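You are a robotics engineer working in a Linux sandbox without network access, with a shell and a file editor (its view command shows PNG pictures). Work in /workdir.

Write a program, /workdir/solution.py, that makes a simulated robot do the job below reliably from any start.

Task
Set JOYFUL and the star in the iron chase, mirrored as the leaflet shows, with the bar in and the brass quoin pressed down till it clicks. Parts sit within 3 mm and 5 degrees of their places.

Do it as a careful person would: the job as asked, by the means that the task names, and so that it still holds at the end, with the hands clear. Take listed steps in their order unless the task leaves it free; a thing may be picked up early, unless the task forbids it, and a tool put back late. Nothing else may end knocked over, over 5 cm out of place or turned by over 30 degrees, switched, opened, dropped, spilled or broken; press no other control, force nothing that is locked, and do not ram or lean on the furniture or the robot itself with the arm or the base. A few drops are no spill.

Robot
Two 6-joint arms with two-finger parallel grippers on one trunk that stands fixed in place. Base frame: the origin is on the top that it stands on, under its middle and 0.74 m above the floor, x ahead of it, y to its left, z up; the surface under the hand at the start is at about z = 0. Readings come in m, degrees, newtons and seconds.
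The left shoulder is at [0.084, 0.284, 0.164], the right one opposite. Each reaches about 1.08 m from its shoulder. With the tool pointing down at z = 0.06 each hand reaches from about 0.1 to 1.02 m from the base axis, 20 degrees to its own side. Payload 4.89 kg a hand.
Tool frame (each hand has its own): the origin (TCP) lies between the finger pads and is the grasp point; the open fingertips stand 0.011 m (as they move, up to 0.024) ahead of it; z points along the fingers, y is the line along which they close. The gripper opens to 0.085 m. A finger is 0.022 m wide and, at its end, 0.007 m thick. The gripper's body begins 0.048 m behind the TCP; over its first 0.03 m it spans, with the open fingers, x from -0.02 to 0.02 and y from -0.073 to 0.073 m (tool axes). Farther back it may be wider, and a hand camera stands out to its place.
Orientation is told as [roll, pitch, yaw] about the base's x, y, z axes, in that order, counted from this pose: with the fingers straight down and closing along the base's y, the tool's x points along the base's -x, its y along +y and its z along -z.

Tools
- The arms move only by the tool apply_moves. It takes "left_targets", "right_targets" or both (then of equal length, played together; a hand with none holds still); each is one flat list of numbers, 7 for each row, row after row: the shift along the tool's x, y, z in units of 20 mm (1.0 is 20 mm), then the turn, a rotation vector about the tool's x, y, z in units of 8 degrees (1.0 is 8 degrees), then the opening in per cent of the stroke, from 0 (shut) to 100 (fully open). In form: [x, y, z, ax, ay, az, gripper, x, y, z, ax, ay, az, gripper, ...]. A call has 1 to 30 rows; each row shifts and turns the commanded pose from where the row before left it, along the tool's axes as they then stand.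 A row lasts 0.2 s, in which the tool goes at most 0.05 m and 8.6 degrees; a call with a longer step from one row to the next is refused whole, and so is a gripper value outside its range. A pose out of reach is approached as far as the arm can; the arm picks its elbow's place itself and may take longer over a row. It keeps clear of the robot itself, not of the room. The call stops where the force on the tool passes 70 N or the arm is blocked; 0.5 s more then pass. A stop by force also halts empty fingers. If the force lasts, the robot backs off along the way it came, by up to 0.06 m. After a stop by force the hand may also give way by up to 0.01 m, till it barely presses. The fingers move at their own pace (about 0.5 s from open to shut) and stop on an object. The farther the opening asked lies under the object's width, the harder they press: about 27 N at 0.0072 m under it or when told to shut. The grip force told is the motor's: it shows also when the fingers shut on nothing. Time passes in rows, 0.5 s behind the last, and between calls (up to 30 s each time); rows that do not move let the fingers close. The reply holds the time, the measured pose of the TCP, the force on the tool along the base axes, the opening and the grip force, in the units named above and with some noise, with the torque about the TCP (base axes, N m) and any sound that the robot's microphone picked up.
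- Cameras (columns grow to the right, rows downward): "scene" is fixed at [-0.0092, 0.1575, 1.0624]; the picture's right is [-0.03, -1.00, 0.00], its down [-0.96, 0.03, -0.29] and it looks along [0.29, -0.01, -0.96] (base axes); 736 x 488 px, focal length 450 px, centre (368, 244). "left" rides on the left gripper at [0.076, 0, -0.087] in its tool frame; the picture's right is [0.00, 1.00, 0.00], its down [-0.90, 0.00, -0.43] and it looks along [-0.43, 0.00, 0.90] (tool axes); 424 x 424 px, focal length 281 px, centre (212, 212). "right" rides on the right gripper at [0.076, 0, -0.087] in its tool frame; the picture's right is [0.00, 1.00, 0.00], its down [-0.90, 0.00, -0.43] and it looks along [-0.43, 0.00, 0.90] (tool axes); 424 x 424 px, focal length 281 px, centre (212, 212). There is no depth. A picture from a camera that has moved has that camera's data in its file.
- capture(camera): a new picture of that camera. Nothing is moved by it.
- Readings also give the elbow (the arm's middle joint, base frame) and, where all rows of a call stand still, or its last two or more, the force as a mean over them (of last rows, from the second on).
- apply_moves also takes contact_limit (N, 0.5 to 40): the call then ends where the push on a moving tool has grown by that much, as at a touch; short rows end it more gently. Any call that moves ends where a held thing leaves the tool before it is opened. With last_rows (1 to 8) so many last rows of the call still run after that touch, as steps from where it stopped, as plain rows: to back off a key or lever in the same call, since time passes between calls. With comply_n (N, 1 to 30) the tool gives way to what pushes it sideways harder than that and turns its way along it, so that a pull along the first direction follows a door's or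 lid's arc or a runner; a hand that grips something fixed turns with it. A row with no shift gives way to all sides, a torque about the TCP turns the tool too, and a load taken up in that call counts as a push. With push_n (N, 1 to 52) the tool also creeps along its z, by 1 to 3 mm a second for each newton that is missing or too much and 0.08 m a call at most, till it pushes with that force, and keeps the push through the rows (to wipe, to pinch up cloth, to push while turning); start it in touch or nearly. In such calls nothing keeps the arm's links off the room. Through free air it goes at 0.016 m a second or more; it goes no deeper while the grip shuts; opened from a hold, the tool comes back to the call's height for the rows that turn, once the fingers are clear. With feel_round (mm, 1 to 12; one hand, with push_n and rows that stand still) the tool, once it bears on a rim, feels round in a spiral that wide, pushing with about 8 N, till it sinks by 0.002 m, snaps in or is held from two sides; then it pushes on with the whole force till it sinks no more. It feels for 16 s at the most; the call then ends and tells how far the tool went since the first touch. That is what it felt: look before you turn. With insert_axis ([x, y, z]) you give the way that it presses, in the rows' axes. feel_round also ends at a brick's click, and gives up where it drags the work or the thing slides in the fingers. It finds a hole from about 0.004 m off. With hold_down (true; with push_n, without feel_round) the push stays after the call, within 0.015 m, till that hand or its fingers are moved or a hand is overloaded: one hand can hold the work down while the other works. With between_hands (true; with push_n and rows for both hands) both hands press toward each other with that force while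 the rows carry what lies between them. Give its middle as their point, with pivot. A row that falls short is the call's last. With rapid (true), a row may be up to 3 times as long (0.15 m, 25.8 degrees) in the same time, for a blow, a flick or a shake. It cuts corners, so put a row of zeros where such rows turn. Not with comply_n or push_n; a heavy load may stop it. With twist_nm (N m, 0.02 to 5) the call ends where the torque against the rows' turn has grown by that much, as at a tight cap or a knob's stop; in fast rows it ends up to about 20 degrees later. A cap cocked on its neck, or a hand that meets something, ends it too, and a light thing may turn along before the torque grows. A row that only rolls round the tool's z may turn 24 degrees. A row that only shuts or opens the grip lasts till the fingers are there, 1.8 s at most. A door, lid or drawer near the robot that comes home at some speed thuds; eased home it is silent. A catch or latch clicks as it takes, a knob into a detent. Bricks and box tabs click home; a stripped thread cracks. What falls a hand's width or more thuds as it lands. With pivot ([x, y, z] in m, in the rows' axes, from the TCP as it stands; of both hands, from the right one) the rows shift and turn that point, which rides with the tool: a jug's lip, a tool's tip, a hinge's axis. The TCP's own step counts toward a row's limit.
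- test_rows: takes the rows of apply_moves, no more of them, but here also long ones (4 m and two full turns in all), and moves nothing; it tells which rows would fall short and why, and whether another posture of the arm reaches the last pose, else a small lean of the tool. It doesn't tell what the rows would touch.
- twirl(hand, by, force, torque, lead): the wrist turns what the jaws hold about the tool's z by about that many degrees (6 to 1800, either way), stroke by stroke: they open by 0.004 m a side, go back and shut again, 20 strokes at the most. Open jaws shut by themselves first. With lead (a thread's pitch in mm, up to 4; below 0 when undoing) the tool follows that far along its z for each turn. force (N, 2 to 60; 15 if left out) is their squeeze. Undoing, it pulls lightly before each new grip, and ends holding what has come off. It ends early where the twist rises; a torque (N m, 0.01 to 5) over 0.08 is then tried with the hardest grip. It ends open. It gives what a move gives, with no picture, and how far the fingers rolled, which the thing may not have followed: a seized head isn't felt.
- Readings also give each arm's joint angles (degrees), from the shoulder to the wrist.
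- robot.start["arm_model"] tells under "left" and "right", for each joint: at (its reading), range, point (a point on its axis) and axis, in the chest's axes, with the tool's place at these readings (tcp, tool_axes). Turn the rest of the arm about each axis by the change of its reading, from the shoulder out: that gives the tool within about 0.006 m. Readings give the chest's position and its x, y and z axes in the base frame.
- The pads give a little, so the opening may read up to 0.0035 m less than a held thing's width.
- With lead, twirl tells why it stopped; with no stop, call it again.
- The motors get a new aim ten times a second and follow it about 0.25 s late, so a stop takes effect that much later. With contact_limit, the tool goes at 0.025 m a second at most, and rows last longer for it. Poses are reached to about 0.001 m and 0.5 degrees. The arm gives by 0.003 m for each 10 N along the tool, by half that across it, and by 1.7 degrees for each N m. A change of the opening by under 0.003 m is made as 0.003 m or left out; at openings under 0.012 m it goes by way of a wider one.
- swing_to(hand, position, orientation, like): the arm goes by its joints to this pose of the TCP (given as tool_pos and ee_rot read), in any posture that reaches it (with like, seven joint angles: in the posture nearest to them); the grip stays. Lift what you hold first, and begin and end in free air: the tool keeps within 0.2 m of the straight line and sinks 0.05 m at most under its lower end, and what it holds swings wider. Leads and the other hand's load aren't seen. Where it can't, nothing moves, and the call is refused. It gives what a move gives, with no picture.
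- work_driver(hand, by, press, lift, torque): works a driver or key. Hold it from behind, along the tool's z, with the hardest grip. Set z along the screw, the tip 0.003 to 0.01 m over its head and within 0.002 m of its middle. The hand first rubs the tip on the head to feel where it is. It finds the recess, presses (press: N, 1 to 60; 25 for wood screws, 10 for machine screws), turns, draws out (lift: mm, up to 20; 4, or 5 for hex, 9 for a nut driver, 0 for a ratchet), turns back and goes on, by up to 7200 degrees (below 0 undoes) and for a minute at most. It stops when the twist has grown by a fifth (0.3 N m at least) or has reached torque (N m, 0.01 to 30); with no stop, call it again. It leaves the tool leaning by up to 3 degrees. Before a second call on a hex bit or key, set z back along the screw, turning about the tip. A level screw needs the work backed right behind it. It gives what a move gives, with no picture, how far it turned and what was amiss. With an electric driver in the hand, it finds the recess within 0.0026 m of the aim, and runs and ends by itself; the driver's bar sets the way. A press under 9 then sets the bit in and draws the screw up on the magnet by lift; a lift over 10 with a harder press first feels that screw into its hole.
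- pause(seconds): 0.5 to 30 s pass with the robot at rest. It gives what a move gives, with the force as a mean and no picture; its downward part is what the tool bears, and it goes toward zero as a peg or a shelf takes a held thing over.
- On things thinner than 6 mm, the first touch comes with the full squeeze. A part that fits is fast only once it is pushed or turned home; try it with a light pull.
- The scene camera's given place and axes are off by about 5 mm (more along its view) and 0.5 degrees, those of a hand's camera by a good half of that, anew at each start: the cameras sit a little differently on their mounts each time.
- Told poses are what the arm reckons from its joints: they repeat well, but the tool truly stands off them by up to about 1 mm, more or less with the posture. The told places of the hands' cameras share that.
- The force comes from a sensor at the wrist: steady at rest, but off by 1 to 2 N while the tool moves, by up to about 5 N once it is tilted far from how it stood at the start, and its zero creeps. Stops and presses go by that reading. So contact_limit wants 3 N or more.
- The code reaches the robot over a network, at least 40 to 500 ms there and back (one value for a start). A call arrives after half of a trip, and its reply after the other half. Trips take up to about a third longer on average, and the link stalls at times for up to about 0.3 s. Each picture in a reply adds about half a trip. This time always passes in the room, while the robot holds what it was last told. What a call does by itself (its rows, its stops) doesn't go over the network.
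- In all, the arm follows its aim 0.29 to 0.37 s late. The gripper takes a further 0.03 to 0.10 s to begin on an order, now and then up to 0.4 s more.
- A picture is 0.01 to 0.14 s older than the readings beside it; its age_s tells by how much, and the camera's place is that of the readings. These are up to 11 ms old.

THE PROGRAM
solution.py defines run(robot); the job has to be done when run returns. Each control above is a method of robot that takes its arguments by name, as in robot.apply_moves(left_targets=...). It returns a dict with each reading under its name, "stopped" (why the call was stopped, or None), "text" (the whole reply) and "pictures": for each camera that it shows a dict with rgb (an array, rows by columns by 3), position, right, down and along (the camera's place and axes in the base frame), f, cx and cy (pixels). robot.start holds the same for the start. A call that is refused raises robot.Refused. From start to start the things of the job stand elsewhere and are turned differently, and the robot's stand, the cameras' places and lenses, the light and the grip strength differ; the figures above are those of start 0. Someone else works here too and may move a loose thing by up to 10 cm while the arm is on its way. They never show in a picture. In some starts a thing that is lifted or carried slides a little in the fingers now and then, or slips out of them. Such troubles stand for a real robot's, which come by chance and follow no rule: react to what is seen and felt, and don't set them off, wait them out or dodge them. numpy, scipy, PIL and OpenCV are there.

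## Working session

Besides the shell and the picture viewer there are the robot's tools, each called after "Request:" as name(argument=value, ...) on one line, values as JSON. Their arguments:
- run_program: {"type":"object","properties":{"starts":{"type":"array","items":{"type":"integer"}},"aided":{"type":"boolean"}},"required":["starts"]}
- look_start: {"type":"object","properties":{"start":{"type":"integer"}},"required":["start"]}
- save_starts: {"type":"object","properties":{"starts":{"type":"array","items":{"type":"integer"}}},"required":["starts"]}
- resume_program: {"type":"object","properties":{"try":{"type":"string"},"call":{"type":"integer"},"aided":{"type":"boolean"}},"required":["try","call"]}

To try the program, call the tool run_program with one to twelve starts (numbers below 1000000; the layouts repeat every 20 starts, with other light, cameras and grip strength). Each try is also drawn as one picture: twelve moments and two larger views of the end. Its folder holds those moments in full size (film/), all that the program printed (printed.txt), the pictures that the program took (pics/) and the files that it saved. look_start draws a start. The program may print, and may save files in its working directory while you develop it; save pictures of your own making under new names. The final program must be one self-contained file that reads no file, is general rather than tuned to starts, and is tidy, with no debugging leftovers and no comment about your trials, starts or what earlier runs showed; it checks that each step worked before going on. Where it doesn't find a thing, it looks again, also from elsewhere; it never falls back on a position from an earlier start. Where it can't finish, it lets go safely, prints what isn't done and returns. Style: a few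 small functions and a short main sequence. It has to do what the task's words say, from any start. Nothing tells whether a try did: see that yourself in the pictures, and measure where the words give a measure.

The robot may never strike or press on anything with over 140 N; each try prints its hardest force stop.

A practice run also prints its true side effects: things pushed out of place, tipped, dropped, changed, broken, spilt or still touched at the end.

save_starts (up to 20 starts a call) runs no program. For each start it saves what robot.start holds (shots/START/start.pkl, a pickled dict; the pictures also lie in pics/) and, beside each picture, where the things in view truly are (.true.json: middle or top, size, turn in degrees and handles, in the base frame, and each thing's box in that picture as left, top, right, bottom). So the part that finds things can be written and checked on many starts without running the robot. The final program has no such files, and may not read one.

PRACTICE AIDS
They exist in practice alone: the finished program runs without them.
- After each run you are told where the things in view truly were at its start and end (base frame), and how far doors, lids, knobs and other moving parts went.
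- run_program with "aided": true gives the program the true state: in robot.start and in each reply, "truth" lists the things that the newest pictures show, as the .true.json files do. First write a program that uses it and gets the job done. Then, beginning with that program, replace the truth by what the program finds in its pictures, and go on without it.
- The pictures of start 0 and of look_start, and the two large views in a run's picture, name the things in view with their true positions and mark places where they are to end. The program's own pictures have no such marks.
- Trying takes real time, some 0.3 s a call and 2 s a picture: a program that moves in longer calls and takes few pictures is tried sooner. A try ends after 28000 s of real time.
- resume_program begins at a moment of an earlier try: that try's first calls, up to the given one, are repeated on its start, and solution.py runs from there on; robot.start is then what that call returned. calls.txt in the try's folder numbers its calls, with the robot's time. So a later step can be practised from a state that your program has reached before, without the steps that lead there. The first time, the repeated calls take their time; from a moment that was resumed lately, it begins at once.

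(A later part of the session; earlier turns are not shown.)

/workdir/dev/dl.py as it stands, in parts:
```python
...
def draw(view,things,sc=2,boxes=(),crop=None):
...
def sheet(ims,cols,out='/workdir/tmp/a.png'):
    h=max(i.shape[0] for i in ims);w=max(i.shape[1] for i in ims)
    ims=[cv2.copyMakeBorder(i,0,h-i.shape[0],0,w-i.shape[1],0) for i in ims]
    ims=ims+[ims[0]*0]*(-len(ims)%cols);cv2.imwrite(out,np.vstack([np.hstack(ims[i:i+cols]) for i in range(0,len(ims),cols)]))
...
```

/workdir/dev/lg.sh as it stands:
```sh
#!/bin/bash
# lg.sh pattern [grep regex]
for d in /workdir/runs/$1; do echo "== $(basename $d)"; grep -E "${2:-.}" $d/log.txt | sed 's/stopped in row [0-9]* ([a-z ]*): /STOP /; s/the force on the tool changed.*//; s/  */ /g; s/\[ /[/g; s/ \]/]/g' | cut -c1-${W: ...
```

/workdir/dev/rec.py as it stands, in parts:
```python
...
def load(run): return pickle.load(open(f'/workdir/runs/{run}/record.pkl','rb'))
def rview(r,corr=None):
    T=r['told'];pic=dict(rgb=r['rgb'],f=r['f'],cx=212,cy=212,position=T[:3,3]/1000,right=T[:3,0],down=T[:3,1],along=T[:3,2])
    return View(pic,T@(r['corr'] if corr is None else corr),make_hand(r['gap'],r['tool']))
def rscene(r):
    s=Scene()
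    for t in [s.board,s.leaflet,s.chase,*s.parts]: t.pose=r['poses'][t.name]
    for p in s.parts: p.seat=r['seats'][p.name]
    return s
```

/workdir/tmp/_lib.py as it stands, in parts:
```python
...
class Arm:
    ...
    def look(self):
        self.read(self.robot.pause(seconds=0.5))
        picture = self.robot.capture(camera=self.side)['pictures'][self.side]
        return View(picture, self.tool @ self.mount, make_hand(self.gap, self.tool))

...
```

```bash
cd /workdir; cat dev/p1_geometry.py dev/p2_shapes.py dev/p3_track.py
```

```text
"""Sets JOYFUL and the star in the chase, lays the bar in and presses the quoin home.

Lengths are in mm and angles in degrees. A pose is a 4 x 4 matrix in the base frame. The frames of
the parts are chosen so that a part in its place is turned like the chase: x points to the far
wall, y to the left, z up.
"""
from collections import namedtuple
from functools import lru_cache
from itertools import cycle, product

import cv2
import numpy as np
from scipy.spatial.transform import Rotation

X, Y, Z = np.eye(3)


class Trouble(Exception):
    """A step did not work out and has to be tried anew."""


# ---------------------------------------------------------------- geometry

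def pose(at=(0, 0, 0), turn=(0, 0, 0)):
    """Pose, or stack of poses, from a position and a rotation vector."""
    at, turn = np.broadcast_arrays(np.asarray(at, float), np.asarray(turn, float))
    result = np.zeros(at.shape[:-1] + (4, 4))
    matrices = Rotation.from_rotvec(np.radians(turn).reshape(-1, 3)).as_matrix()
    result[..., :3, :3] = matrices.reshape(at.shape + (3,))
    result[..., :3, 3], result[..., 3, 3] = at, 1
    return result


def turn_of(frame):
    return Rotation.from_matrix(frame[..., :3, :3]).as_rotvec(degrees=True)


def between(first, second):
    """The second pose as seen from the first."""
    return np.linalg.inv(first) @ second


def differ(first, second, mm, degrees):
    change = between(first, second)
    return np.linalg.norm(change[:3, 3]) > mm or np.linalg.norm(turn_of(change)) > degrees


def rotate(frame, vectors):
    return np.asarray(vectors, float) @ np.swapaxes(frame[..., :3, :3], -1, -2)


def place(frame, points):
    return rotate(frame, points) + (frame[..., None, :3, 3] if frame.ndim > 2 else frame[:3, 3])


def shifted(frame, by):
    return pose(by) @ frame


def unit(vectors):
    return vectors / (np.linalg.norm(vectors, axis=-1, keepdims=True) + 1e-9)


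def angle(first, second):
    return np.degrees(np.arccos(np.clip(np.sum(unit(first) * unit(second), -1), -1, 1)))


def heading(frame):
    return np.degrees(np.arctan2(frame[1, 0], frame[0, 0]))


def corners(box):
    return np.array(list(product(*np.transpose(box))), float)


def box_distance(points, box):
    """Signed distance of points from an upright box, given by two opposite corners."""
    outside = np.abs(points - np.mean(box, 0)) - np.ptp(box, axis=0) / 2
    return np.linalg.norm(np.maximum(outside, 0), axis=-1) + np.minimum(outside.max(-1), 0)


def box_blocks(eye, points, box):
    """Which of the lines of sight from the eye to the points pass through the box."""
    steps = (np.array(box)[:, None] - eye) / (points - eye + 1e-9)
    enter, leave = steps.min(0).max(1), steps.max(0).min(1)
    return (leave - enter > 0.002) & (enter < 0.996) & (leave > 0)


def box_skin(box, step):
    """Points that cover the faces of a box, edges included."""
    axes = [np.linspace(a, b, int(np.ceil(abs(b - a) / step)) + 1) for a, b in np.transpose(box)]
    points = np.array(list(product(*axes)))
    return points[box_distance(points, box) > -1e-6]


# ---------------------------------------------------------------- the things of the job

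def arc(x, y, rx, ry, start, end):
    turns = np.radians(np.linspace(start, end, 3 + int(abs(end - start) * rx / 200)))
    return list(zip(x + rx * np.cos(turns), y + ry * np.sin(turns)))


def rectangle(x, y):
    return [(-x, -y), (x, -y), (x, y), (-x, y)]


# Width and mirrored outline of each block in the order of setting, from right to left.
TYPE = {
    'J': (18, [[(14.5, 2), (14.5, 7)] + arc(-7.7, 0, 7, 7, 90, 270) + [(-4.8, -7), (-4.8, -2)]
               + arc(-7.7, 0, 2, 2, 270, 90)]),
    'O': (30, [arc(0, 0, 14.65, 13.05, 0, 346), arc(0, 0, 9.6, 8, 341, 0)]),
    'Y': (25.5, [[(-0.9, 2.5), (-14.5, 2.5), (-14.5, -2.5), (-0.9, -2.5)]
                 + arc(12, -8.2, 2.6, 2.6, -125, 55) + [(4.5, 0)]
                 + arc(12, 8.2, 2.6, 2.6, -55, 125)]),
    'F': (23, [[(-14.5, -9.5), (14.5, -9.5), (14.5, 9.5), (9.5, 9.5), (9.5, -4.5), (2.5, -4.5),
                (2.5, 6.7), (-2.5, 6.7), (-2.5, -4.5), (-14.5, -4.5)]]),
    'U': (28, [[(14.5, 7), (14.5, 12)] + arc(-2.5, 0, 12, 12, 90, 270)
               + [(14.5, -12), (14.5, -7)] + arc(-2.5, 0, 7, 7, 270, 90)]),
    'L': (20.5, [[(-14.5, -8.2), (14.5, -8.2), (14.5, -3.2), (-9.5, -3.2), (-9.5, 8.2),
                  (-14.5, 8.2)]]),
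    'star': (34, [[arc(-1.3, 0, r, r, 36 * i, 0)[0] for i, r in enumerate([15.8, 6.6] * 5)]]),
}
BLOCK_LENGTH, BODY, RELIEF = 36, 21.5, 1.5
BAR, QUOIN, BOARD = (14, 180, 18), (22, 50, 21), (240, 520, 8.5)
# The chase, from the middle of its floor: inner half sizes, wall, floor plate and lugs.
INNER_X, INNER_Y, WALL, WALL_TOP, PLATE = 36.65, 91, 9.6, 12, 5
LUG_X, LUG_IN, LUG_OUT, LUG_TOP = -22.6, 25.6, 35.5, 10
UPRIGHT, ON_A_SIDE, FACE_DOWN = [0 * X], [90 * X, -90 * X, 90 * Y, -90 * Y], [180 * X]


def edge(start, end, first, second, brighter=(0, 0, 0)):
    """Samples along an edge: point, direction, both faces' normals and the way to the light side."""
    start, end = np.array(start, float), np.array(end, float)
    length = np.linalg.norm(end - start)
    count = int(np.clip(length / 3, 1, 18 + length / 12))
    return [[start + (end - start) * (i + 0.5) / count, unit(end - start), first, second, brighter]
            for i in range(count)]


def sides(outline, z):
    """Start, end and outward normal of each side of an outline with the solid on its left."""
    ring = np.c_[outline, np.full(len(outline), z)]
    ahead = np.roll(ring, -1, 0)
    return list(zip(ring, ahead, np.cross(unit(ahead - ring), Z)))


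class Thing:
    """A rigid thing: boxes that hide and obstruct, edges that can be seen, and its pose."""

    def __init__(self, name, boxes, edges=(), at=None):
        self.name, self.boxes, self.edges, self.pose = name, boxes, np.array(edges, float), at


def distance_to(things, points):
    """How far each point is from the nearest of the things."""
    nearest = np.full(len(points), np.inf)
    for thing in things:
        local = place(np.linalg.inv(thing.pose), points)
        for box in thing.boxes:
            nearest = np.minimum(nearest, box_distance(local, box))
    return nearest


class Part(Thing):
    """A box with its frame in the middle, of one colour but for the darker marks on its top.

    Its sides end at a bevel around its foot.
    """

    def __init__(self, name, size, colour, bevel, marks=(), relief=0):
        self.size, self.colour, self.half = np.array(size, float), colour, np.array(size) / 2
        x, y, z = self.half
        edges, down = [], (bevel - 2 * z) * Z
        for a, b, side in sides(rectangle(x, y), z):
            edges += edge(a, b, side, Z) + edge(a, a + down, side, unit(a - b))
            edges += edge(a + down, b + down, side, unit(side - Z))
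        for a, b, side in sides(rectangle(x - bevel, y - bevel), -z):
            edges += edge(a, b, unit(side - Z), -Z)
        for outline in marks if relief else ():
            for a, b, side in sides(outline, z):
                edges += edge(a, b, side, Z, side)
                edges += edge(a + relief * Z, b + relief * Z, -side, Z, side)
        super().__init__(name, [[-self.half, self.half + relief * Z]], edges)
        self.top = np.array(list(product(np.linspace(1 - x, x - 1, int(x)),
                                         np.linspace(1 - y, y - 1, int(y * (1 if relief else 2))),
                                         [z + relief / 2])))
        depth = sum(np.clip([cv2.pointPolygonTest(np.float32(outline), tuple(point[:2]), True)
                             for point in self.top], -1, 1) / 2 * (-1) ** (i * (relief > 0))
                    for i, outline in enumerate(marks))
        self.marks = unit(depth - np.mean(depth)) if len(marks) else None
        self.skin, self.seat = box_skin(self.boxes[0], 4), None


def make_parts():
    blocks = [Part(name, (BLOCK_LENGTH, width, BODY), 'wood', 1, glyph, RELIEF)
              for name, (width, glyph) in TYPE.items()]
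    grooves = [np.add(rectangle(7.8, 0.6), (0, 6 * i)) for i in range(-3, 4)]
    return blocks + [Part('bar', BAR, 'brown', 1), Part('quoin', QUOIN, 'brass', 2, grooves)]


def alike(part):
    """Turns after which a part looks as before."""
    if part.name == 'bar':
        return pose(turn=[0 * X, 180 * X, 180 * Y, 180 * Z])
    return pose(turn=[0 * Z, 180 * Z][:1 + (part.name in ('O', 'quoin'))])


def stances(part):
    """The ways in which a part may rest, by the number of rolls that bring it face up.

    The bar is too long to be gripped by its ends, so its way from a side leads over an end.
    """
    return ([0 * X], [90 * X], [90 * Y]) if part.name == 'bar' else (UPRIGHT, ON_A_SIDE, FACE_DOWN)


def rolls_needed(part, frame):
    ups = (frame @ alike(part))[:, 2, :3]
    return int(np.argmax([(pose(turn=turns)[:, 2, :3] @ ups.T).max() for turns in stances(part)]))


def place_in_chase(part):
    """Where a part belongs, in the frame of the chase."""
    widths = [width for width, _ in TYPE.values()]
    if part.name in TYPE:
        i = list(TYPE).index(part.name)
        y = sum(widths[:i]) + widths[i] / 2 - INNER_Y + 0.1 * (i + 1) + 0.5 * (part.name == 'star')
        return pose((INNER_X - BLOCK_LENGTH / 2 - 0.3, y, part.half[2]))
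    bar_side = INNER_X - BLOCK_LENGTH - BAR[0]
    x = bar_side + BAR[0] / 2 if part.name == 'bar' else (bar_side - INNER_X) / 2
    return pose((x, 0, part.half[2]))


def release_in_chase(part):
    """Where a part is let go. The bar leans back, so that a finger has room beside the row."""
    if part.name != 'bar':
        return place_in_chase(part)
    return pose((LUG_X + 5.3, 0, 0), -18 * Y) @ pose(part.half * (1, 0, 1))


def in_place(part, seat):
    """Whether a part at this pose in the chase counts as set. The bar is closed up later."""
    offsets = between(place_in_chase(part), seat @ alike(part))
    miss, slack = offsets[0, :3, 3], 7 * X * (part.name == 'bar')
    return ((miss < 3.5).all() and (miss + slack > -3.5).all()
            and np.linalg.norm(turn_of(offsets), axis=1).min() < 4.5)


def make_chase():
    x, y, wide, long = INNER_X, INNER_Y, INNER_X + WALL, INNER_Y + WALL
    boxes = [[(-wide, -long, -PLATE), (wide, long, -0.4)]]
    inner = [(-x, y), (x, y), (x, -y), (-x, -y)]
    for s, first, last in ((-1, -LUG_OUT, -LUG_IN), (1, LUG_IN, LUG_OUT)):
        boxes += [[(s * x, -long, 0), (s * wide, long, WALL_TOP)],
                  [(-wide, s * y, 0), (wide, s * long, WALL_TOP)],
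                  [(-x, first, 0), (LUG_X, last, LUG_TOP)]]
        inner += [(-x, first), (LUG_X, first), (LUG_X, last), (-x, last)]
    edges = []
    for a, b, side in sides(inner, 0):
        top = (LUG_TOP if LUG_X in (a[0], b[0]) else WALL_TOP) * Z
        edges += edge(a - 0.4 * Z, b - 0.4 * Z, Z, Z, side)
        edges += edge(a + top, b + top, -side, Z, side)
    for a, b, side in sides(rectangle(wide - 0.6, long - 0.6), WALL_TOP):
        edges += edge(a, b, side, Z)
    return Thing('chase', boxes, edges)


def tip_ahead(gap):
    """How far the fingertips stand ahead of the tool's origin at this opening."""
    return np.interp(gap, [0, 14, 36, 50, 60, 70, 78, 85],
                     [23.9, 24.4, 22.9, 21, 19, 16.4, 13.8, 11.2])


def make_hand(gap, at=None):
    """The gripper in the tool's frame, with the edges of its open fingers."""
    tip, y = tip_ahead(gap), gap / 2
    boxes, edges = [], []
    for s in (-1, 1):
        boxes += [[(-11, s * y, tip - 38), (11, s * (y + 7), tip)],
                  [(-8, s * y, tip - 38), (8, s * (y + 13.5), tip - 6)],
                  [(-15, s * (y + 1), tip - 52), (15, s * (y + 24), tip - 29)],
                  [(-20, s * y / 2, -90), (20, s * (66 + gap / 9), tip - 48)]]
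        pad, back = s * (y + 0.43), s * (y + 6.77)
        edges += 3 * edge((11, pad + s, tip - 4), (11, back - s, tip - 4), -Z, -Z, Z)
        edges += edge((-8, pad, tip), (8, pad, tip), -Z, -Z, -s * Y)
        edges += edge((-11.5, pad, tip - 25), (-11.5, pad, tip - 5), -Z, -Z, -s * Y)
        edges += 2 * edge((11, back, tip - 13), (11, back, tip - 5), -Z, -Z, s * Y)
    return Thing('hand', boxes + [[(-21, -40, -90), (21, 40, -48)]], edges, at)


# What stands behind the fingers, in the tool's frame: body, camera and plug.
WRIST_BOXES = [[(-38, -38, -190), (38, 38, -90)], [(38, -24, -120), (102, 24, -80)],
               [(-54, -22, -122), (-25, 22, -82)]]

# The table with the robot's post, the bracket and the foot of the post, and the feet of the arms.
STAND_BOXES = [[(-2000, -2000, -99), (2000, 2000, 0)], [(-25, -25, 0), (25, 25, 1100)],
               [(-60, -29, 0), (70, 29, 135)], [(-50, -50, 0), (50, 50, 20)],
               [(-15, 345, 0), (135, 495, 100)], [(-15, -495, 0), (135, -345, 100)]]


# ---------------------------------------------------------------- measuring in pictures

MAT_RED, MAT_BLUE = -0.33, -0.16


def nudged(frame, step, axes):
    """The frame shifted and turned about its own origin by six numbers along the given axes."""
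    step = np.asarray(step, float)
    result = pose(turn=step[..., 3:] @ axes.T) @ frame
    result[..., :3, 3] = frame[..., :3, 3] + step[..., :3] @ axes.T
    return result


def camera_pose(picture):
    axes = np.array([picture['right'], picture['down'], picture['along']]).T
    return pose(np.array(picture['position']) * 1000,
                Rotation.from_matrix(axes).as_rotvec(degrees=True))


def sample(image, pixels):
    flat = np.clip(pixels.reshape(-1, pixels.shape[-2], 2), -9, 9999).astype(np.float32)
    values = cv2.remap(image, flat, None, cv2.INTER_LINEAR, borderMode=cv2.BORDER_REPLICATE)
    return values.reshape(pixels.shape[:-1] + image.shape[2:])


class View:
    """A picture with the place of its camera, and the hand that it was taken from.

    Red and blue are told as logarithms of their ratio to green, freed of the camera's colour cast.
    """

    def __init__(self, picture, camera, hand=None):
        self.rgb = np.asarray(picture['rgb'], np.float32)
        self.light = (self.rgb / 255) ** 2.2
        self.tone = np.log(cv2.GaussianBlur(self.rgb, (0, 0), 0.6) + 8)
        self.red, self.blue = (self.tone[..., i] - self.tone[..., 1] for i in (0, 2))
        mat = (self.red < -0.13) & (self.blue < -0.02) & (self.tone[..., 1] > 3.9)
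        if mat.mean() > 0.02:
            self.red -= np.median(self.red[mat]) - MAT_RED
            self.blue -= np.median(self.blue[mat]) - MAT_BLUE
        self.focal, self.centre = picture['f'], np.array([picture['cx'], picture['cy']]) - 0.5
        self.pose, self.hand = camera, hand

    @property
    def eye(self):
        return self.pose[:3, 3]

    def project(self, points):
        local = (points - self.eye) @ self.pose[:3, :3]
        return local[..., :2] / np.maximum(local[..., 2:], 1) * self.focal + self.centre

    def onto(self, pixels, height):
        """Where the lines of sight through these pixels meet the level at this height."""
        flat = (np.asarray(pixels, float) - self.centre) / self.focal
        rays = rotate(self.pose, np.concatenate([flat, np.ones_like(flat[..., :1])], -1))
        drop = np.minimum(rays[..., 2:], -0.05)
        return self.eye + rays * (np.asarray(height)[..., None] - self.eye[2]) / drop

    def frames(self, pixels, margin=4):
        return ((pixels > margin) & (pixels < np.array(self.rgb.shape[1::-1]) - margin)).all(-1)

    def shows(self, points, things):
        """Which points lie in the picture and behind none of the things."""
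        seen = self.frames(self.project(points))
        for thing in things:
            inverse = np.linalg.inv(thing.pose)
            eye, local = place(inverse, self.eye), place(inverse, points)
            for box in thing.boxes:
                seen &= ~box_blocks(eye, local, box)
        return seen

    def cover(self, things, grow=0):
        """Mask of the pixels that the things' boxes take up."""
        mask = np.zeros(self.red.shape, np.uint8)
        for thing in things:
            for box in thing.boxes:
                points = place(thing.pose, box_skin(box, np.ptp(box, axis=0).max() / 3))
                points = points[(points - self.eye) @ self.pose[:3, 2] > 15]
                if len(points):
                    cv2.fillConvexPoly(mask, cv2.convexHull(np.int32(self.project(points) + 0.5)), 1)
        return cv2.dilate(mask, np.ones((2 * grow + 1,) * 2)) > 0

    def edges_of(self, thing, frame):
        """Points, pixels and normals of a thing's edges, and which of them stand out clearly."""
        points = place(frame, thing.edges[:, 0])
        along, first, second = (rotate(frame, thing.edges[:, i]) for i in (1, 2, 3))
        sight = unit(self.eye - points)
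        facing = np.array([np.sum(sight * first, -1), np.sum(sight * second, -1)])
        clear = np.where(thing.edges[:, 4].any(1), (facing[0] > 0) & (facing[1] > 0.3),
                         (facing.max(0) > 0.12) & (np.abs(facing - 0.05) > 0.07).all(0))
        pixels = self.project(points)
        normals = unit(self.project(points + along * 0.1) - pixels)[..., ::-1] * (1, -1)
        return points, pixels, normals, clear


def match_edges(view, thing, radius, hiding):
    """Looks across each visible edge sample for the picture's edge.

    Gives the points, their normals in the picture, how far off the edge was found, and a weight.
    """
    points, pixels, normals, clear = view.edges_of(thing, thing.pose)
    others = [other for other in hiding if other is not thing]
    if thing.name != 'hand':
        clear &= view.shows(points, [thing] if len(thing.boxes) > 1 else [])
        for side in (-1, 1):
            clear &= view.shows(points + side * rotate(view.pose, normals @ np.eye(2, 3)), others)
    if not clear.any():
        return points[clear], normals[clear], np.zeros(0), np.zeros(0)
    points, pixels, normals = points[clear], pixels[clear], normals[clear]
    brighter = view.project(points + rotate(thing.pose, thing.edges[clear, 4])) - pixels
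    sign = np.sign(np.sum(brighter * normals, 1))
    steps = np.arange(-radius - 2.5, radius + 2.6, 0.5)
    across = pixels[:, None] + steps[:, None] * normals[:, None]
    tangents = normals[:, None, ::-1] * (1, -1)
    profile = np.mean([sample(view.light, across + t * tangents) for t in (-1.5, -0.5, 0.5, 1.5)], 0)
    slope = cv2.filter2D(profile, -1, np.array([[-0.1, -0.4, -0.5, 0, 0.5, 0.4, 0.1]]))
    strength = np.linalg.norm(slope, axis=2) * (slope[..., 1] * sign[:, None] >= 0)
    middle = strength[:, 4:-4]
    peaks = middle * ((middle >= strength[:, 3:-5]) & (middle > strength[:, 5:-3]))
    best = (peaks * np.exp(-0.5 * (steps[4:-4] / radius) ** 2)).argmax(1) + 4
    rows = np.arange(len(best))
    before, peak, after = (strength[rows, best + i] for i in (-1, 0, 1))
    offsets = steps[best] + 0.25 * (before - after) / np.minimum(before - 2 * peak + after, -1e-9)
    contrast = peaks[rows, best - 4] / (np.linalg.norm(profile[rows, best], axis=1) + 0.03)
    return points, normals, offsets, np.clip((contrast - 0.08) / 0.4, 0, 1)


def leverage(view, points, normals, frame, axes):
    """How far edges move in the picture for each mm and degree that the frame is nudged."""
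    local = (points - view.eye) @ view.pose[:3, :3]
    depth = local[:, 2:]
    pull = np.c_[normals, -np.sum(normals * local[:, :2], 1) / depth[:, 0]] * view.focal / depth
    pull = rotate(view.pose, pull)
    return np.c_[pull @ axes, np.radians(np.cross(points - frame[:3, 3], pull) @ axes)]


def robust_step(levers, offsets, weights, so_far, spread, radius):
    """The nudge that best explains the offsets, given how far off the start is likely to be."""
    stiffness, step = (0.6 / np.asarray(spread, float)) ** 2, np.zeros(len(spread))
    for scale in (1, 0.7, 0.5, 0.35, 0.25, 0.25):
        trust = weights / (1 + ((offsets - levers @ step) / (scale * radius)) ** 2) ** 1.5
        step = np.linalg.solve(levers.T @ (levers * trust[:, None]) + np.diag(stiffness),
                               levers.T @ (trust * offsets) - stiffness * so_far)
    return step


def track(thing, views, spread, hiding=(), axes=np.eye(3), radii=(4, 3, 2, 1.5, 1.5), riders=()):
    """Refines a thing's pose by its edges and by those of the things that ride along with it.

    Gives the share of the edges that fit, and their number.
    """
    start, moved = thing.pose, np.zeros(6)
    for radius in radii:
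        rows = []
        for view, each in product(views, [thing, *riders]):
            points, normals, offsets, weights = match_edges(view, each, radius, [view.hand, *hiding])
            rows.append(np.c_[leverage(view, points, normals, thing.pose, axes), offsets, weights])
        rows = np.concatenate(rows)
        moved += robust_step(rows[:, :6], rows[:, 6], rows[:, 7], moved, spread, radius)
        before, thing.pose = thing.pose, nudged(start, moved, axes)
        for rider in riders:
            rider.pose = thing.pose @ between(before, rider.pose)
    fits = np.minimum(3 * rows[:, 7], 1) * np.exp(-(rows[:, 6] / 0.9) ** 2)
    return fits.sum() / max(len(fits), 1), len(fits)


def fit_mount(views, chase, told):
    """Where a hand's camera truly sits, from views of the chase and of the open fingers."""
    start, moved = chase.pose, np.zeros(12)
    for radius in (12, 9, 6, 5, 5, 4, 3, 2, 1.5, 1.5):
        rows = []
        for view in views:
            for thing, weight in ((chase, 0.06), (view.hand, radius < 6)):
                points, normals, offsets, weights = match_edges(view, thing, radius, [view.hand])
                of_chase = leverage(view, points, normals, chase.pose, np.eye(3)) * (thing is chase)
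                of_camera = -leverage(view, points, normals, view.pose, view.pose[:3, :3])
                rows.append(np.c_[of_chase, of_camera, offsets, weights * weight, weights])
        rows = np.concatenate(rows)
        moved += robust_step(rows[:, :12], rows[:, 12], rows[:, 13], moved,
                             (6, 6, 1, 0.05, 0.05, 2, 3, 3, 5, 0.3, 0.3, 0.3), radius)
        chase.pose, mount = nudged(start, moved[:6], np.eye(3)), told @ pose(moved[6:9], moved[9:])
        for view in views:
            view.pose = view.hand.pose @ mount
    fits = np.abs(rows[rows[:, 14] > 0.5, 12]) < 0.8
    return mount, fits.sum() / max(len(fits), 80 * len(views))


def squared(hold):
    """A part's pose in the tool's frame once the pads have centred it and turned it flat to them."""
    face = hold[:3, np.abs(hold[1, :3]).argmax()]
    face = face * np.sign(face[1])
    return nudged(hold, np.r_[0, -hold[1, 3], 0, unit(np.cross(face, Y)) * angle(face, Y)], np.eye(3))


def fit_in_hand(view, part, hiding):
    """Refines the pose of a held part, which may have slid between the pads. Gives the fit."""
    start, axes = part.pose, view.hand.pose[:3, :3]
    fit, count = track(part, [view], (1, 0.05, 0.1, 0.02, 0.1, 0.05), hiding, axes)
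    fits = [(fit * (count > 15) + 0.06, part.pose)]
    for x, z, turn in sorted(product((0, -4, 4), (0, 4), (0, -12, 12)), key=np.count_nonzero):
        part.pose = nudged(start, (x, 0, z, 0, turn, 0), axes)
        fit, count = track(part, [view], (2, 0.05, 1, 0.02, 3, 0.05), hiding, axes, (6, 4, 3, 2, 1.5))
        fits.append((fit * (count > 15) - 0.015 * np.linalg.norm((part.pose - start)[:3, 3]), part.pose))
        if max(fit for fit, _ in fits) > 0.65:
            break
    note('   fits', np.array([f for f, _ in fits]), 'free', between(view.hand.pose, fits[1][1])[:3, 3] - between(view.hand.pose, start)[:3, 3])
    fit, part.pose = max(fits, key=lambda item: item[0])
    return fit
```

```bash
cd /workdir; cat dev/p5_arm.py dev/p6_plan.py dev/x_run.py dev/x_gremlin.py dev/rec.py dev/t10.py dev/ed.py
```

```text
# ---------------------------------------------------------------- the arms

OPEN = 85


def pointing(at, yaw=0, pitch=0):
    """Tool pose with the fingers down, pitched and then turned about the vertical."""
    return pose(at, yaw * Z) @ pose(turn=(180 + pitch) * Y)


class Arm:
    """One arm with its gripper and camera."""

    def __init__(self, robot, side):
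        self.robot, self.side, self.outward = robot, side, 1 if side == 'left' else -1
        self.shoulder = 1000 * np.add(robot.start['arm_model'][side]['point'][0],
                                      robot.start['chest position'])
        self.clicked = False
        self.read(robot.start)
        self.aim, self.opening = self.tool, OPEN
        self.mount = between(self.tool, camera_pose(robot.start['pictures'][side]))
        self.measured = False
        self.parking = pointing((560, self.outward * 286, 450))
        self.other_arm = [(10, -self.outward * 215, 100), (155, -self.outward * 490, 660)]

    def read(self, reply):
        turn = Rotation.from_euler('xyz', reply[self.side + '_ee_rot'], degrees=True)
        self.tool = pose(np.multiply(reply[self.side + '_tool_pos'], 1000),
                         turn.as_rotvec(degrees=True)) @ pointing((0, 0, 0))
        self.gap = reply[self.side + '_finger_gap'] * 1000
        self.force, self.reply = np.array(reply[self.side + '_contact_force']), reply
        heard = [line for line in reply['text'].splitlines() if line.startswith('heard')]
        self.clicked |= any(word in line for line in heard for word in ('snap', 'click'))
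        if heard: note('HEARD', heard)

    def look(self):
        self.read(self.robot.pause(seconds=0.5))
        picture = self.robot.capture(camera=self.side)['pictures'][self.side]
        return View(picture, self.tool @ self.mount, make_hand(self.gap, self.tool))

    def wrist(self, at, along):
        """For a tool at this point and direction: its wrist, the wrist's axis and the arm's normal."""
        centre = at - 242 * along
        x, y, _ = centre - self.shoulder
        pan = np.arctan2(y, x) + self.outward * np.arcsin(134 / max(np.hypot(x, y), 134))
        across = np.array([-np.sin(pan), np.cos(pan), 0])
        return centre, unit(np.cross(across, along)), across

    def roll(self, tool):
        _, axis, _ = self.wrist(tool[:3, 3], tool[:3, 2])
        return np.degrees(np.arctan2(-axis @ tool[:3, 1], axis @ tool[:3, 0]))

    def wrist_joints(self, tool):
        """Points in the wrist's housings, or None where the arm cannot hold this pose well."""
        centre, axis, across = self.wrist(tool[:3, 3], tool[:3, 2])
        elbow_side = centre + 100 * axis + self.outward * 134 * across
        if (np.linalg.norm((centre - self.shoulder)[:2]) < 190 or abs(self.roll(tool)) > 168
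                or not 160 < np.linalg.norm(elbow_side - self.shoulder) < 795
                or abs(across @ tool[:3, 2]) > 0.9):
            return None
        return np.array([centre, centre + 100 * axis, elbow_side, centre + 70 * tool[:3, 2]])

    def path(self, start, goal, step=40, bow=0):
        """Poses along a line, with the last joint going the way that its range allows."""
        rolls = self.roll(start), self.roll(goal)
        count = int(1 + max((np.linalg.norm(goal[:3, 3] - start[:3, 3]) + 3 * abs(bow)) / step,
                            (abs(rolls[1] - rolls[0]) + angle(start[:3, 2], goal[:3, 2])) / 8))
        while True:
            poses = []
            for share in np.linspace(0, 1, count + 1):
                frame = shifted(start + (goal - start) * share, 4 * share * (1 - share) * bow * X)
                along = unit(frame[:3, 2])
                _, axis, _ = self.wrist(frame[:3, 3], along)
                x = rotate(pose(turn=along * np.interp(share, (0, 1), rolls)), axis)
                frame[:3, :3] = np.c_[x, np.cross(along, x), along]
                poses.append(frame)
            poses = np.array(poses)
            turns = np.linalg.norm(turn_of(between(poses[:-1], poses[1:])), axis=1)
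            if turns.max() < 8.3 or count > 90:
                return list(poses[1:])
            count += 1 + count // 8

    def rows(self, poses):
        steps = between(np.array([self.aim] + poses[:-1]), np.array(poses))
        opening = np.full(len(poses), self.opening / OPEN * 100)
        rows = np.c_[steps[:, :3, 3] / 20, turn_of(steps) / 8, opening]
        return {self.side + '_targets': rows.ravel().tolist()}

    def reaches(self, poses):
        """Whether the robot itself finds these poses, taken in turn, in reach."""
        sparse = poses[::-1][::1 + len(poses) // 29][::-1]
        try:
            return 'fall short' not in self.robot.test_rows(**self.rows(sparse))['text']
        except self.robot.Refused:
            return False

    def play(self, poses, **options):
        """Goes through the poses, one to a row. Tells whether it got there without being stopped."""
        for first in range(0, len(poses), 30):
            chunk = poses[first:first + 30]
            try:
                self.read(self.robot.apply_moves(**self.rows(chunk), **options))
            except self.robot.Refused as refusal:
                raise Trouble(f'a move was refused: {refusal}')
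            self.aim = chunk[-1]
            if self.reply['stopped'] or differ(self.aim, self.tool, 5, 3):
                note('SHORT', between(self.aim, self.tool)[:3, 3], self.force, self.reply['stopped'] or [l for l in self.reply['text'].split('\n') if not l.startswith(('left', 'right', 'chest', 'time'))])
                self.aim = self.tool
                return False
        return True

    def move(self, goal, step=40, rest=0, **options):
        return self.play(self.path(self.aim, goal, step) + [goal] * rest, **options)

    def steer(self, goal, step=4, **options):
        """Moves as near to a pose as the motors' steps of 1 mm and half a degree allow."""
        turn, shift = turn_of(goal @ np.linalg.inv(self.tool)), (goal - self.tool)[:3, 3]
        change = np.r_[np.round(shift), np.round(2 * turn) / 2 * (np.abs(turn) > 0.6)]
        return self.move(nudged(self.aim, change, np.eye(3)), step, 1, **options)

    def grip(self, opening):
        self.opening = float(np.clip(opening, 0, OPEN))
        self.play([self.aim])


# ---------------------------------------------------------------- planning

# A way to hold a part: its pose in the tool's frame and its width between the pads.
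Grasp = namedtuple('Grasp', 'hold width cost')
Transfer = namedtuple('Transfer', 'arm grasp opening goal')
APPROACH, HOVER = 45, 32


@lru_cache(None)
def hand_skin(gap):
    """Points on the hand in the tool's frame, and the margin that each is to keep."""
    boxes = make_hand(gap).boxes + WRIST_BOXES
    points = np.concatenate([box_skin(box, 4 if box[1][2] > 0 else 14) for box in boxes])
    return points, np.clip((tip_ahead(gap) - 20 - points[:, 2]) / 8, 0, 10)


def breadth(part, hold):
    """How much room a part that is held in this way takes between the pads."""
    return np.abs(hold[1, :3]) @ part.size


@lru_cache(None)
def grasps(part, loose):
    """Ways to hold a part by two opposite faces, square on or aslant, by the rim or deeply.

    Loose ones take it far off its middle, or with the pads askew to its faces.
    """
    found = []
    for axis, sign, turn in product(np.flatnonzero(part.size < 60), (1, -1), range(0, 360, 15)):
        y = sign * np.eye(3)[axis]
        z = rotate(pose(turn=turn * y), np.eye(3)[axis - 1])
        x, middle = np.cross(y, z), np.min(part.half / (np.abs(z) + 1e-9))
        off = np.abs(x) @ part.size / 5 if loose else 2.5
        depths = ((min(middle, 20), 0), (7, 1), (5, 2))[:2 if loose else 3]
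        for (depth, cost), shift, skew in product(depths, (0, 1, -1),
                                                  (0, 10, -10, 20, -20) if loose else (0,)):
            tool = np.eye(4)
            tool[:3] = np.c_[x, y, z, z * (depth - middle - tip_ahead(part.size[axis])) + x * shift * off]
            hold = nudged(np.linalg.inv(tool), (0, 0, 0, skew, 0, 0), np.eye(3))
            found.append(Grasp(hold, breadth(part, hold), cost + abs(shift) * off / 8 + abs(skew) / 4))
    return found


def backed(tool, by):
    return tool @ pose(-by * Z)


def raised(tool, height):
    return shifted(tool, max(0, height - tool[2, 3]) * Z)


class Planner:
    """Finds grasps, free spots and ways among the things of a scene."""

    def __init__(self, scene):
        self.scene, self.setbacks, self.dice = scene, 0, np.random.default_rng(0)

    def room(self, arm, tool, gaps, part=None):
        """How much room the hand has at a pose with these openings; below 0 it cannot be there."""
        joints = arm.wrist_joints(tool)
        if joints is None:
            return -1
        points, margins = map(np.concatenate, zip(*[hand_skin(round(gap)) for gap in gaps]))
        points = np.r_[place(tool, points), joints]
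        distances = np.minimum(self.scene.clearance(points, part), box_distance(points, arm.other_arm))
        return (distances - np.r_[margins, 72, 72, 72, 55]).min()

    def way(self, arm, start, goal, gap, part=None, hold=None):
        """Poses that lead up, across and down to the goal, as low as is free, or None."""
        def free(tool):
            return self.room(arm, tool, [gap], part) > 3 and (
                hold is None or self.scene.clearance(place(tool @ hold, part.skin), part).min() > 5)

        step = 35 if hold is None else 18
        for height, bow in product((0, 90, 115, 160, 230, 320, 400), (0, 50, -50, 120, -120)):
            first, last = raised(start, height), raised(goal, height)
            across = arm.path(first, last, step, bow)
            if len(across) < 90 and all(map(free, across[::-1])):
                up = arm.path(start, first, step) + [first] * 2 if first[2, 3] > start[2, 3] else []
                down = [last] * 2 + arm.path(last, goal, step) if last[2, 3] > goal[2, 3] else []
                return up + across + down
        return None

    def spots(self, part, count=3):
        """The roomiest places on the board, where a part can be put down for a new grip."""
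        grid = np.array(list(product(range(-60, 81, 20), range(-220, 221, 20), [200.])))
        points, found = place(self.scene.board.pose, grid), []
        things = [thing for thing in self.scene.hiding() if thing is not part]
        taken = np.concatenate([place(thing.pose, box_skin(thing.boxes[0], 10)) for thing in things])
        space = np.linalg.norm(points[:, None, :2] - taken[:, :2], axis=2).min(1)
        bare = np.array([np.sum(np.linalg.norm((self.scene.bare_mat - point)[:, :2], axis=1) < 30)
                         for point in points])
        score = (np.minimum(space, 65) + 80 * bare / bare.max()
                 - np.abs(points[:, 0] - 310) / 8 - np.abs(points[:, 1]) / 20)
        for point in points[np.argsort(-score)]:
            if len(found) < count and all(np.linalg.norm(point - other) > 50 for other in found):
                found.append(point)
        return [point * (1, 1, 0) + BOARD[2] * Z for point in found]

    def rests(self, part, rolls):
        """Poses on free spots in which a part is so many rolls from face up."""
        turns = pose(turn=stances(part)[rolls])
        for spot, stance, yaw in product(self.spots(part), turns, (0, 180, 90, -90)):
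            frame = pose(spot, (heading(self.scene.board.pose) + yaw) * Z) @ stance
            frame = shifted(frame, -rotate(frame, part.skin)[:, 2].min() * Z)
            if (abs(frame[0, 2]) < 0.5 or part.name == 'bar') and \
                    self.scene.clearance(place(frame, part.skin) + 8 * Z, part).min() > 7:
                yield frame

    def transfers(self, arm, part, goals, loose):
        """Ways for an arm to take a part to one of the goals, the better ones first.

        After repeated setbacks the order is stirred up, so that other ways get their turn.
        """
        options, found, openings = [], [], {}
        along = np.array([grasp.hold[2, :3] for grasp in grasps(part, loose)])
        for goal in goals:
            leans = np.array([angle(rotate(frame, along), -Z) for frame in (part.pose, goal)])
            for i in np.flatnonzero(leans.max(0) < 65):
                grasp, stir = grasps(part, loose)[i], 3 * max(0, self.setbacks - 1) * self.dice.random()
                options.append((grasp.cost + leans[:, i].sum() / 15 + stir, i, grasp, goal))
        for cost, i, grasp, goal in sorted(options, key=lambda option: option[0]):
            while found and found[0][0] < cost:
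                yield found.pop(0)[1]
            tool, end = (frame @ np.linalg.inv(grasp.hold) for frame in (part.pose, goal))
            if i not in openings:
                openings[i] = self.opening(arm, tool, grasp.width, part)
            opening, room = openings[i]
            end_room = room > 0.5 and self.room(arm, end, [grasp.width], part)
            if end_room > 0.3:
                cost += max(0, 4 - room) + max(0, 2 - end_room) + (grasp.width + 14 - opening) / 6
                cost += abs(arm.roll(tool) - arm.roll(end)) / 300 + max(0, abs(arm.roll(end)) - 140) / 15
                found.append((cost, Transfer(arm, grasp, opening, goal)))
                found.sort(key=lambda item: item[0])
        yield from (transfer for _, transfer in found)

    def opening(self, arm, tool, width, part):
        """How wide the fingers can come down around a part, and the room that they then have."""
        for opening in (width + 14, width + 10, width + 7):
            room = self.room(arm, tool, [opening], part)
            if room > 3:
                break
        return opening, min(room, self.room(arm, tool, [width], part))


def note(*args):
    import time
    with open('log.txt', 'a') as f, np.printoptions(precision=2, suppress=True, linewidth=250):
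        print('%4.0f' % (time.time() - T0), *args, file=f)


_run, MOST_SETBACKS = run, 4


def run(robot):
    import time, pickle, traceback
    global T0
    T0 = time.time()
    record, look, init, W = [], Arm.look, Worker.__init__, []

    def spy(arm):
        view, worker = look(arm), W[0]
        s = worker.scene
        record.append(dict(rgb=view.rgb.astype('u1'), told=view.pose, f=view.focal, corr=np.eye(4), tool=arm.tool, gap=arm.gap, side=arm.side,
                           held=worker.held and worker.held.name, hold=worker.hold, tag=traceback.extract_stack()[-2].name,
                           poses={t.name: t.pose for t in [s.board, s.leaflet, s.chase, *s.parts]}, seats={p.name: p.seat for p in s.parts}))
        note('LOOK', len(record) - 1, record[-1]['tag'])
        return view
    Arm.look = spy
    Worker.__init__ = lambda self, robot: (init(self, robot), W.append(self))[0]
    try:
        _run(robot)
    finally:
        pickle.dump(record, open('record.pkl', 'wb'))


DROP, TURN_BAR = 0.2, 0.5
MOST_SETBACKS = 6
_run2 = run


def run(robot):
    rng = np.random.default_rng(int(robot.start['pictures']['scene']['rgb'].sum()))
    travel, advance, state = Worker.try_travel, Worker.advance, dict(turn='bar' if rng.random() < TURN_BAR else 'quoin', drops=0, safe=False)

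    def try_travel(self, goal):
        if self.held and not state['safe'] and state['drops'] < 4 and rng.random() < DROP * (2 if self.held.name in ('bar', 'quoin') else 1):
            arm = self.arm
            way = self.planner.way(arm, arm.aim, goal, arm.gap, self.held, self.hold)
            if way and arm.reaches(way):
                state['drops'] += 1
                way += [goal] * 3
                k = max(1, int(rng.random() ** 0.5 * (len(way) - 2)))
                arm.play(way[:k]); arm.opening = arm.gap + 12; arm.play(way[k:k + 2]); arm.grip(0)
                note('GREMLIN dropped', self.held.name, (arm.tool @ self.hold)[:3, 3], 'chase', self.scene.chase.pose[:3, 3])
                raise Trouble('gremlin')
        return travel(self, goal)

    def adv(self, part):
        if part.name == state['turn'] and rolls_needed(part, part.pose) == 0:
            state['turn'], state['safe'] = False, True
            try:
                for r in (1, 2)[:1 + (part.name == 'bar')]:
                    tr = self.plan(part, list(self.planner.rests(part, r)))
                    if not (tr and self.pick(part, tr)): break
                    self.lay(part, tr.goal)
                    note('GREMLIN rolled', part.name, r)
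            finally:
                state['safe'] = False
            raise Trouble('gremlin')
        return advance(self, part)
    Worker.try_travel, Worker.advance = try_travel, adv
    _run2(robot)
from dl import *
def load(run): return pickle.load(open(f'/workdir/runs/{run}/record.pkl','rb'))
def rview(r,corr=None):
    T=r['told'];pic=dict(rgb=r['rgb'],f=r['f'],cx=212,cy=212,position=T[:3,3]/1000,right=T[:3,0],down=T[:3,1],along=T[:3,2])
    return View(pic,T@(r['corr'] if corr is None else corr),make_hand(r['gap'],r['tool']))
def rscene(r):
    s=Scene()
    for t in [s.board,s.leaflet,s.chase,*s.parts]: t.pose=r['poses'][t.name]
    for p in s.parts: p.seat=r['seats'][p.name]
    return s
from rec import *
# re-runs the finder on the survey views of recorded runs
SC={}
L.note=lambda *a:SC.__setitem__(a[1],float(a[2])) if a[0]=='found' else None
for run in sys.argv[1:]:
    R=load(run);i=1
    while i<len(R):
        if R[i]['tag']!='look_down' or R[i]['poses']['chase'] is None:i+=1;continue
        j=i
        while j<len(R) and R[j]['tag']=='look_down' and R[j]['side']==R[i]['side'] and j<i+3:j+=1
        s=rscene(R[j-1]);s.forget_loose();V=[rview(r) for r in R[i:j]];V.sort(key=lambda v:abs(v.eye[1]-s.board.pose[1,3]))
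        if s.loose():
            t0=time.time();s.review(V);lost=s.loose();s.find_parts(V)
            print(run,i,*['%s:%s'%(p.name,'LOST' if p.pose is None else '%.2f/%.0f/%.0f'%(SC[p.name],heading(p.pose),angle(p.pose[:3,2],Z))) for p in lost],'t %.0f'%(time.time()-t0))
        i=j
P1,P2,P3,P4,P5,P6,P7,P8=('/workdir/dev/'+f for f in('p1_geometry.py','p2_shapes.py','p3_track.py','p4_find.py','p5_arm.py','p6_plan.py','p7_work.py','p8_main.py'))
def sub(p,old,new):
    s=open(p).read();assert s.count(old)==1,(p,old,s.count(old));open(p,'w').write(s.replace(old,new))
def cut(p,start,end,new):
    s=open(p).read();assert s.count(start)==1,(p,start,s.count(start));i=s.index(start);j=s.index(end,i) if end else len(s);open(p,'w').write(s[:i]+new+s[j:])
```

```bash
cd /workdir; W=170 dev/lg.sh '023_start40' "GREM|TROUBLE|found|pick |gap|SHORT|in hand|HEARD|LOOK.*pick" | tail -70
```

```text
 239 found F 0.81 [248. -220. 19.] -10/0 False
 241 found bar 0.90 [352. -25. 18.] 180/0 False
 243 found quoin 0.67 [318. -88. 19.] 173/0 False
 254 found Y 0.59 [233. 123. 21.] -49/90 False
 271 LOOK 32 pick
 271 found Y 0.59 [233. 124. 21.] -49/90 False
 271 pick Y rolls 1 left hold [0. 0. 23.89] lean 0 open 36 moved [0.28 0.59 0.] [0. 0.2 -0.01]
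 275 gap 23.2 21.5
 277 TROUBLE the fingers did not close on Y 
 294 found star 0.92 [280. 115. 19.] 30/0 False
 294 found F 0.85 [248. -220. 19.] -9/0 False
 294 found L 0.83 [364. 115. 19.] 19/0 False
 294 found U 0.83 [265. 200. 19.] -23/0 False
 296 found bar 0.90 [352. -25. 17.] 180/0 False
 296 found quoin 0.87 [318. -88. 19.] 173/0 False
 309 found Y 0.60 [232. 122. 21.] 131/90 False
 324 LOOK 36 pick
 324 TROUBLE Y does not lie where it was seen 
 339 found F 0.94 [248. -220. 19.] -10/0 False
 340 found bar 0.91 [352. -25. 18.] 180/0 False
 341 found quoin 0.77 [318. -88. 19.] 174/0 False
 341 found U 0.64 [265. 200. 19.] -23/0 False
 341 found star 0.60 [280. 115. 19.] 29/0 False
 341 found L 0.68 [363. 114. 19.] 20/0 False
 366 found Y 0.53 [231. 122. 21.] -49/90 False
 391 LOOK 40 pick
 391 found Y 0.59 [232. 122. 21.] -49/90 False
 391 pick Y rolls 1 left hold [0. 0. 23.89] lean 0 open 36 moved [0.36 0.56 0.] [-0. 0.07 -0.01]
 394 gap 23.2 21.5
 397 TROUBLE the fingers did not close on Y 
 410 found L 0.92 [363. 115. 19.] 20/0 False
 410 found star 0.90 [280. 115. 19.] 30/0 False
 410 found U 0.88 [265. 200. 19.] -23/0 False
 410 found F 0.80 [248. -220. 19.] -9/0 False
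 412 found bar 0.89 [352. -25. 17.] -0/0 False
 412 found quoin 0.71 [318. -88. 19.] 173/0 False
 423 found Y 0.56 [231. 122. 21.] -49/90 False
 439 LOOK 44 pick
 439 found Y 0.83 [232. 122. 21.] -49/90 False
 439 pick Y rolls 1 left hold [2.5 0. 32.62] lean 30 open 43 moved [0.47 0.35 0.01] [0.01 0.36 0.]
 443 gap 36.0 36.0
 445 SHORT [3.15 -3.5 2.01] [-1.1 2. 0.1] []
 445 TROUBLE Y did not come up 
 458 SHORT [-7.79 -1.08 -9.48] [-0.2 1.2 0.8] STOP 
 474 found star 0.94 [280. 115. 19.] 30/0 False
 474 found L 0.87 [364. 115. 19.] 19/0 False
 474 found F 0.86 [249. -220. 19.] -9/0 False
 474 found U 0.82 [265. 200. 19.] -23/0 False
 479 found bar 0.92 [352. -25. 17.] -0/0 False
 480 found quoin 0.91 [319. -88. 19.] 173/0 False
 481 found Y 0.68 [343. -188. 21.] 0/90 False
 493 LOOK 48 pick
 493 found Y 0.70 [343. -187. 21.] -0/90 False
 493 pick Y rolls 1 left hold [2.5 0. 22.9] lean 45 open 50 moved [-0.18 0.8 0.] [-0. 0.63 -0.]
 498 gap 36.0 36.0
 506 GREMLIN dropped Y [341.27 -72.65 73.81] chase [214.67 -25.16 13.51]
 506 TROUBLE gremlin 
 519 found F 0.92 [248. -220. 19.] -9/0 False
 519 found U 0.86 [265. 200. 19.] -23/0 False
 519 found star 0.82 [280. 115. 19.] 29/0 False
 521 found bar 0.79 [352. -25. 17.] -0/0 False
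 521 found quoin 0.78 [318. -88. 19.] 173/0 False
 521 found L 0.77 [363. 114. 19.] 19/0 False
 535 found Y 0.69 [419. -70. 13.] -111/90 False
 547 LOOK 52 pick
 547 found Y 0.88 [418. -69. 13.] -111/90 False
 547 pick Y rolls 1 left hold [2.5 0. 32.62] lean 30 open 50 moved [-0.78 0.41 0.] [-0. -0.18 -0.]
 552 gap 36.0 36.0
 562 GREMLIN dropped Y [369.06 104.24 68.11] chase [214.52 -25.27 13.51]
 562 TROUBLE gremlin 
```

```bash
cd /workdir; cat dev/u1.py; cat dev/dl.py; ls runs/023_start40 runs/023_start40/film
```

```text
from rec import *
ims=[]
L.note=lambda *a:None
R=load('022_start25')
for i in range(25,33):
    r=R[i];v=rview(r);s=rscene(r);p=s.parts[3];p.pose=r['tool']@r['hold']
    print(i,r['gap'],r['hold'][:3,3],between(s.chase.pose,r['tool'])[:3,3])
    ims.append(draw(v,[p],sc=3)[330:800,400:880])
sheet(ims,4)
import sys,glob,pickle,json,time,re
src=''.join(open(f).read() for f in sorted(glob.glob('/workdir/dev/p[1-9]_*.py')))
import os
if open('/workdir/tmp/_lib.py').read()!=src:
    open(f'/workdir/tmp/_lib{os.getpid()}','w').write(src);os.replace(f'/workdir/tmp/_lib{os.getpid()}','/workdir/tmp/_lib.py')
sys.path.insert(0,'/workdir/tmp')
from _lib import *
import _lib
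np.set_printoptions(suppress=True,linewidth=200,precision=2)
def truth(s):
    T={}
    for c in('scene','left','right'):
        for t in json.load(open(f'/workdir/shots/{s%20}/pics/000_{c}.true.json'))['things']:
            n=t['name'];k=n.split()[1].upper() if n.startswith('letter ') else 'star' if 'star' in n else n.split()[-1];T[k]=t
    return T
def mkview(o,corr=np.eye(4)):
    tool=camera_pose(o['pic'])@np.linalg.inv(o['mount'])
    return View(o['pic'],camera_pose(o['pic'])@corr,make_hand(o['gap'],tool))
def draw(view,things,sc=2,boxes=(),crop=None):
    im=cv2.resize(view.rgb[:,:,::-1].astype('u1'),None,fx=sc,fy=sc,interpolation=cv2.INTER_CUBIC)
    for t in things:
        if t.pose is None or not len(t.edges):continue
        P,n,off,w=match_edges(view,t,1.5,[view.hand]+[k for k in things if k.pose is not None and k.name!='hand'])
        for p,o,k in zip(view.project(P),off,w):
            cv2.circle(im,tuple(((p+.5)*sc*8-4).round().astype(int)),8,(0,255,0) if k>.2 and abs(o)<.7 else (0,0,255) if k>.2 else (255,0,255),-1,cv2.LINE_AA,3)
    for t in boxes:
        for b in t.boxes:
            uv=view.project(place(t.pose,corners(b)));h=cv2.convexHull(np.clip((uv+.5)*sc,-9e3,9e3).astype('i4'));cv2.polylines(im,[h],True,(255,255,0),1)
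    if im.shape[0]==im.shape[1]: im=im[::-1,::-1].copy()
    return im
def sheet(ims,cols,out='/workdir/tmp/a.png'):
    h=max(i.shape[0] for i in ims);w=max(i.shape[1] for i in ims)
    ims=[cv2.copyMakeBorder(i,0,h-i.shape[0],0,w-i.shape[1],0) for i in ims]
    ims=ims+[ims[0]*0]*(-len(ims)%cols);cv2.imwrite(out,np.vstack([np.hstack(ims[i:i+cols]) for i in range(0,len(ims),cols)]))
def runview(run,name,corr=np.eye(4),gap=85):
    f=f'/workdir/runs/{run}/pics/{name}';j=json.load(open(f+'.json'));pic=dict(j);pic['rgb']=cv2.imread(f+'.png')[:,:,::-1]
    return pic
import _lib as L
runs/023_start40:
calls.txt
film
film.png
log.txt
pics
printed.txt
record.pkl
solution.py

runs/023_start40/film:
00_0s.png
01_18s.png
02_44s.png
03_78s.png
04_108s.png
05_136s.png
06_172s.png
07_220s.png
08_274s.png
09_411s.png
10_515s.png
11_605s.png
```

```bash
cd /workdir/dev; export OMP_NUM_THREADS=1; cat > w1.py <<'E'
from rec import *
# usage: w1.py run look[,look..] [scale]  : draws looks with the poses of the following record
L.note=lambda *a:None
R=load(sys.argv[1]);ims=[]
sc=int(sys.argv[3]) if len(sys.argv)>3 else 2
for i in map(int,sys.argv[2].split(',')):
    r=R[i];v=rview(r);s=rscene(r)
    print(i,r['tag'],r['side'],r['gap'])
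    ims.append(draw(v,[p for p in s.parts if p.pose is not None],sc=sc))
sheet(ims,min(2,len(ims)))
E
python w1.py 023_start40 32,36,44,52
```

```text
32 pick left 35.2
36 pick left 50.0
44 pick left 43.6
52 pick left 50.4
```

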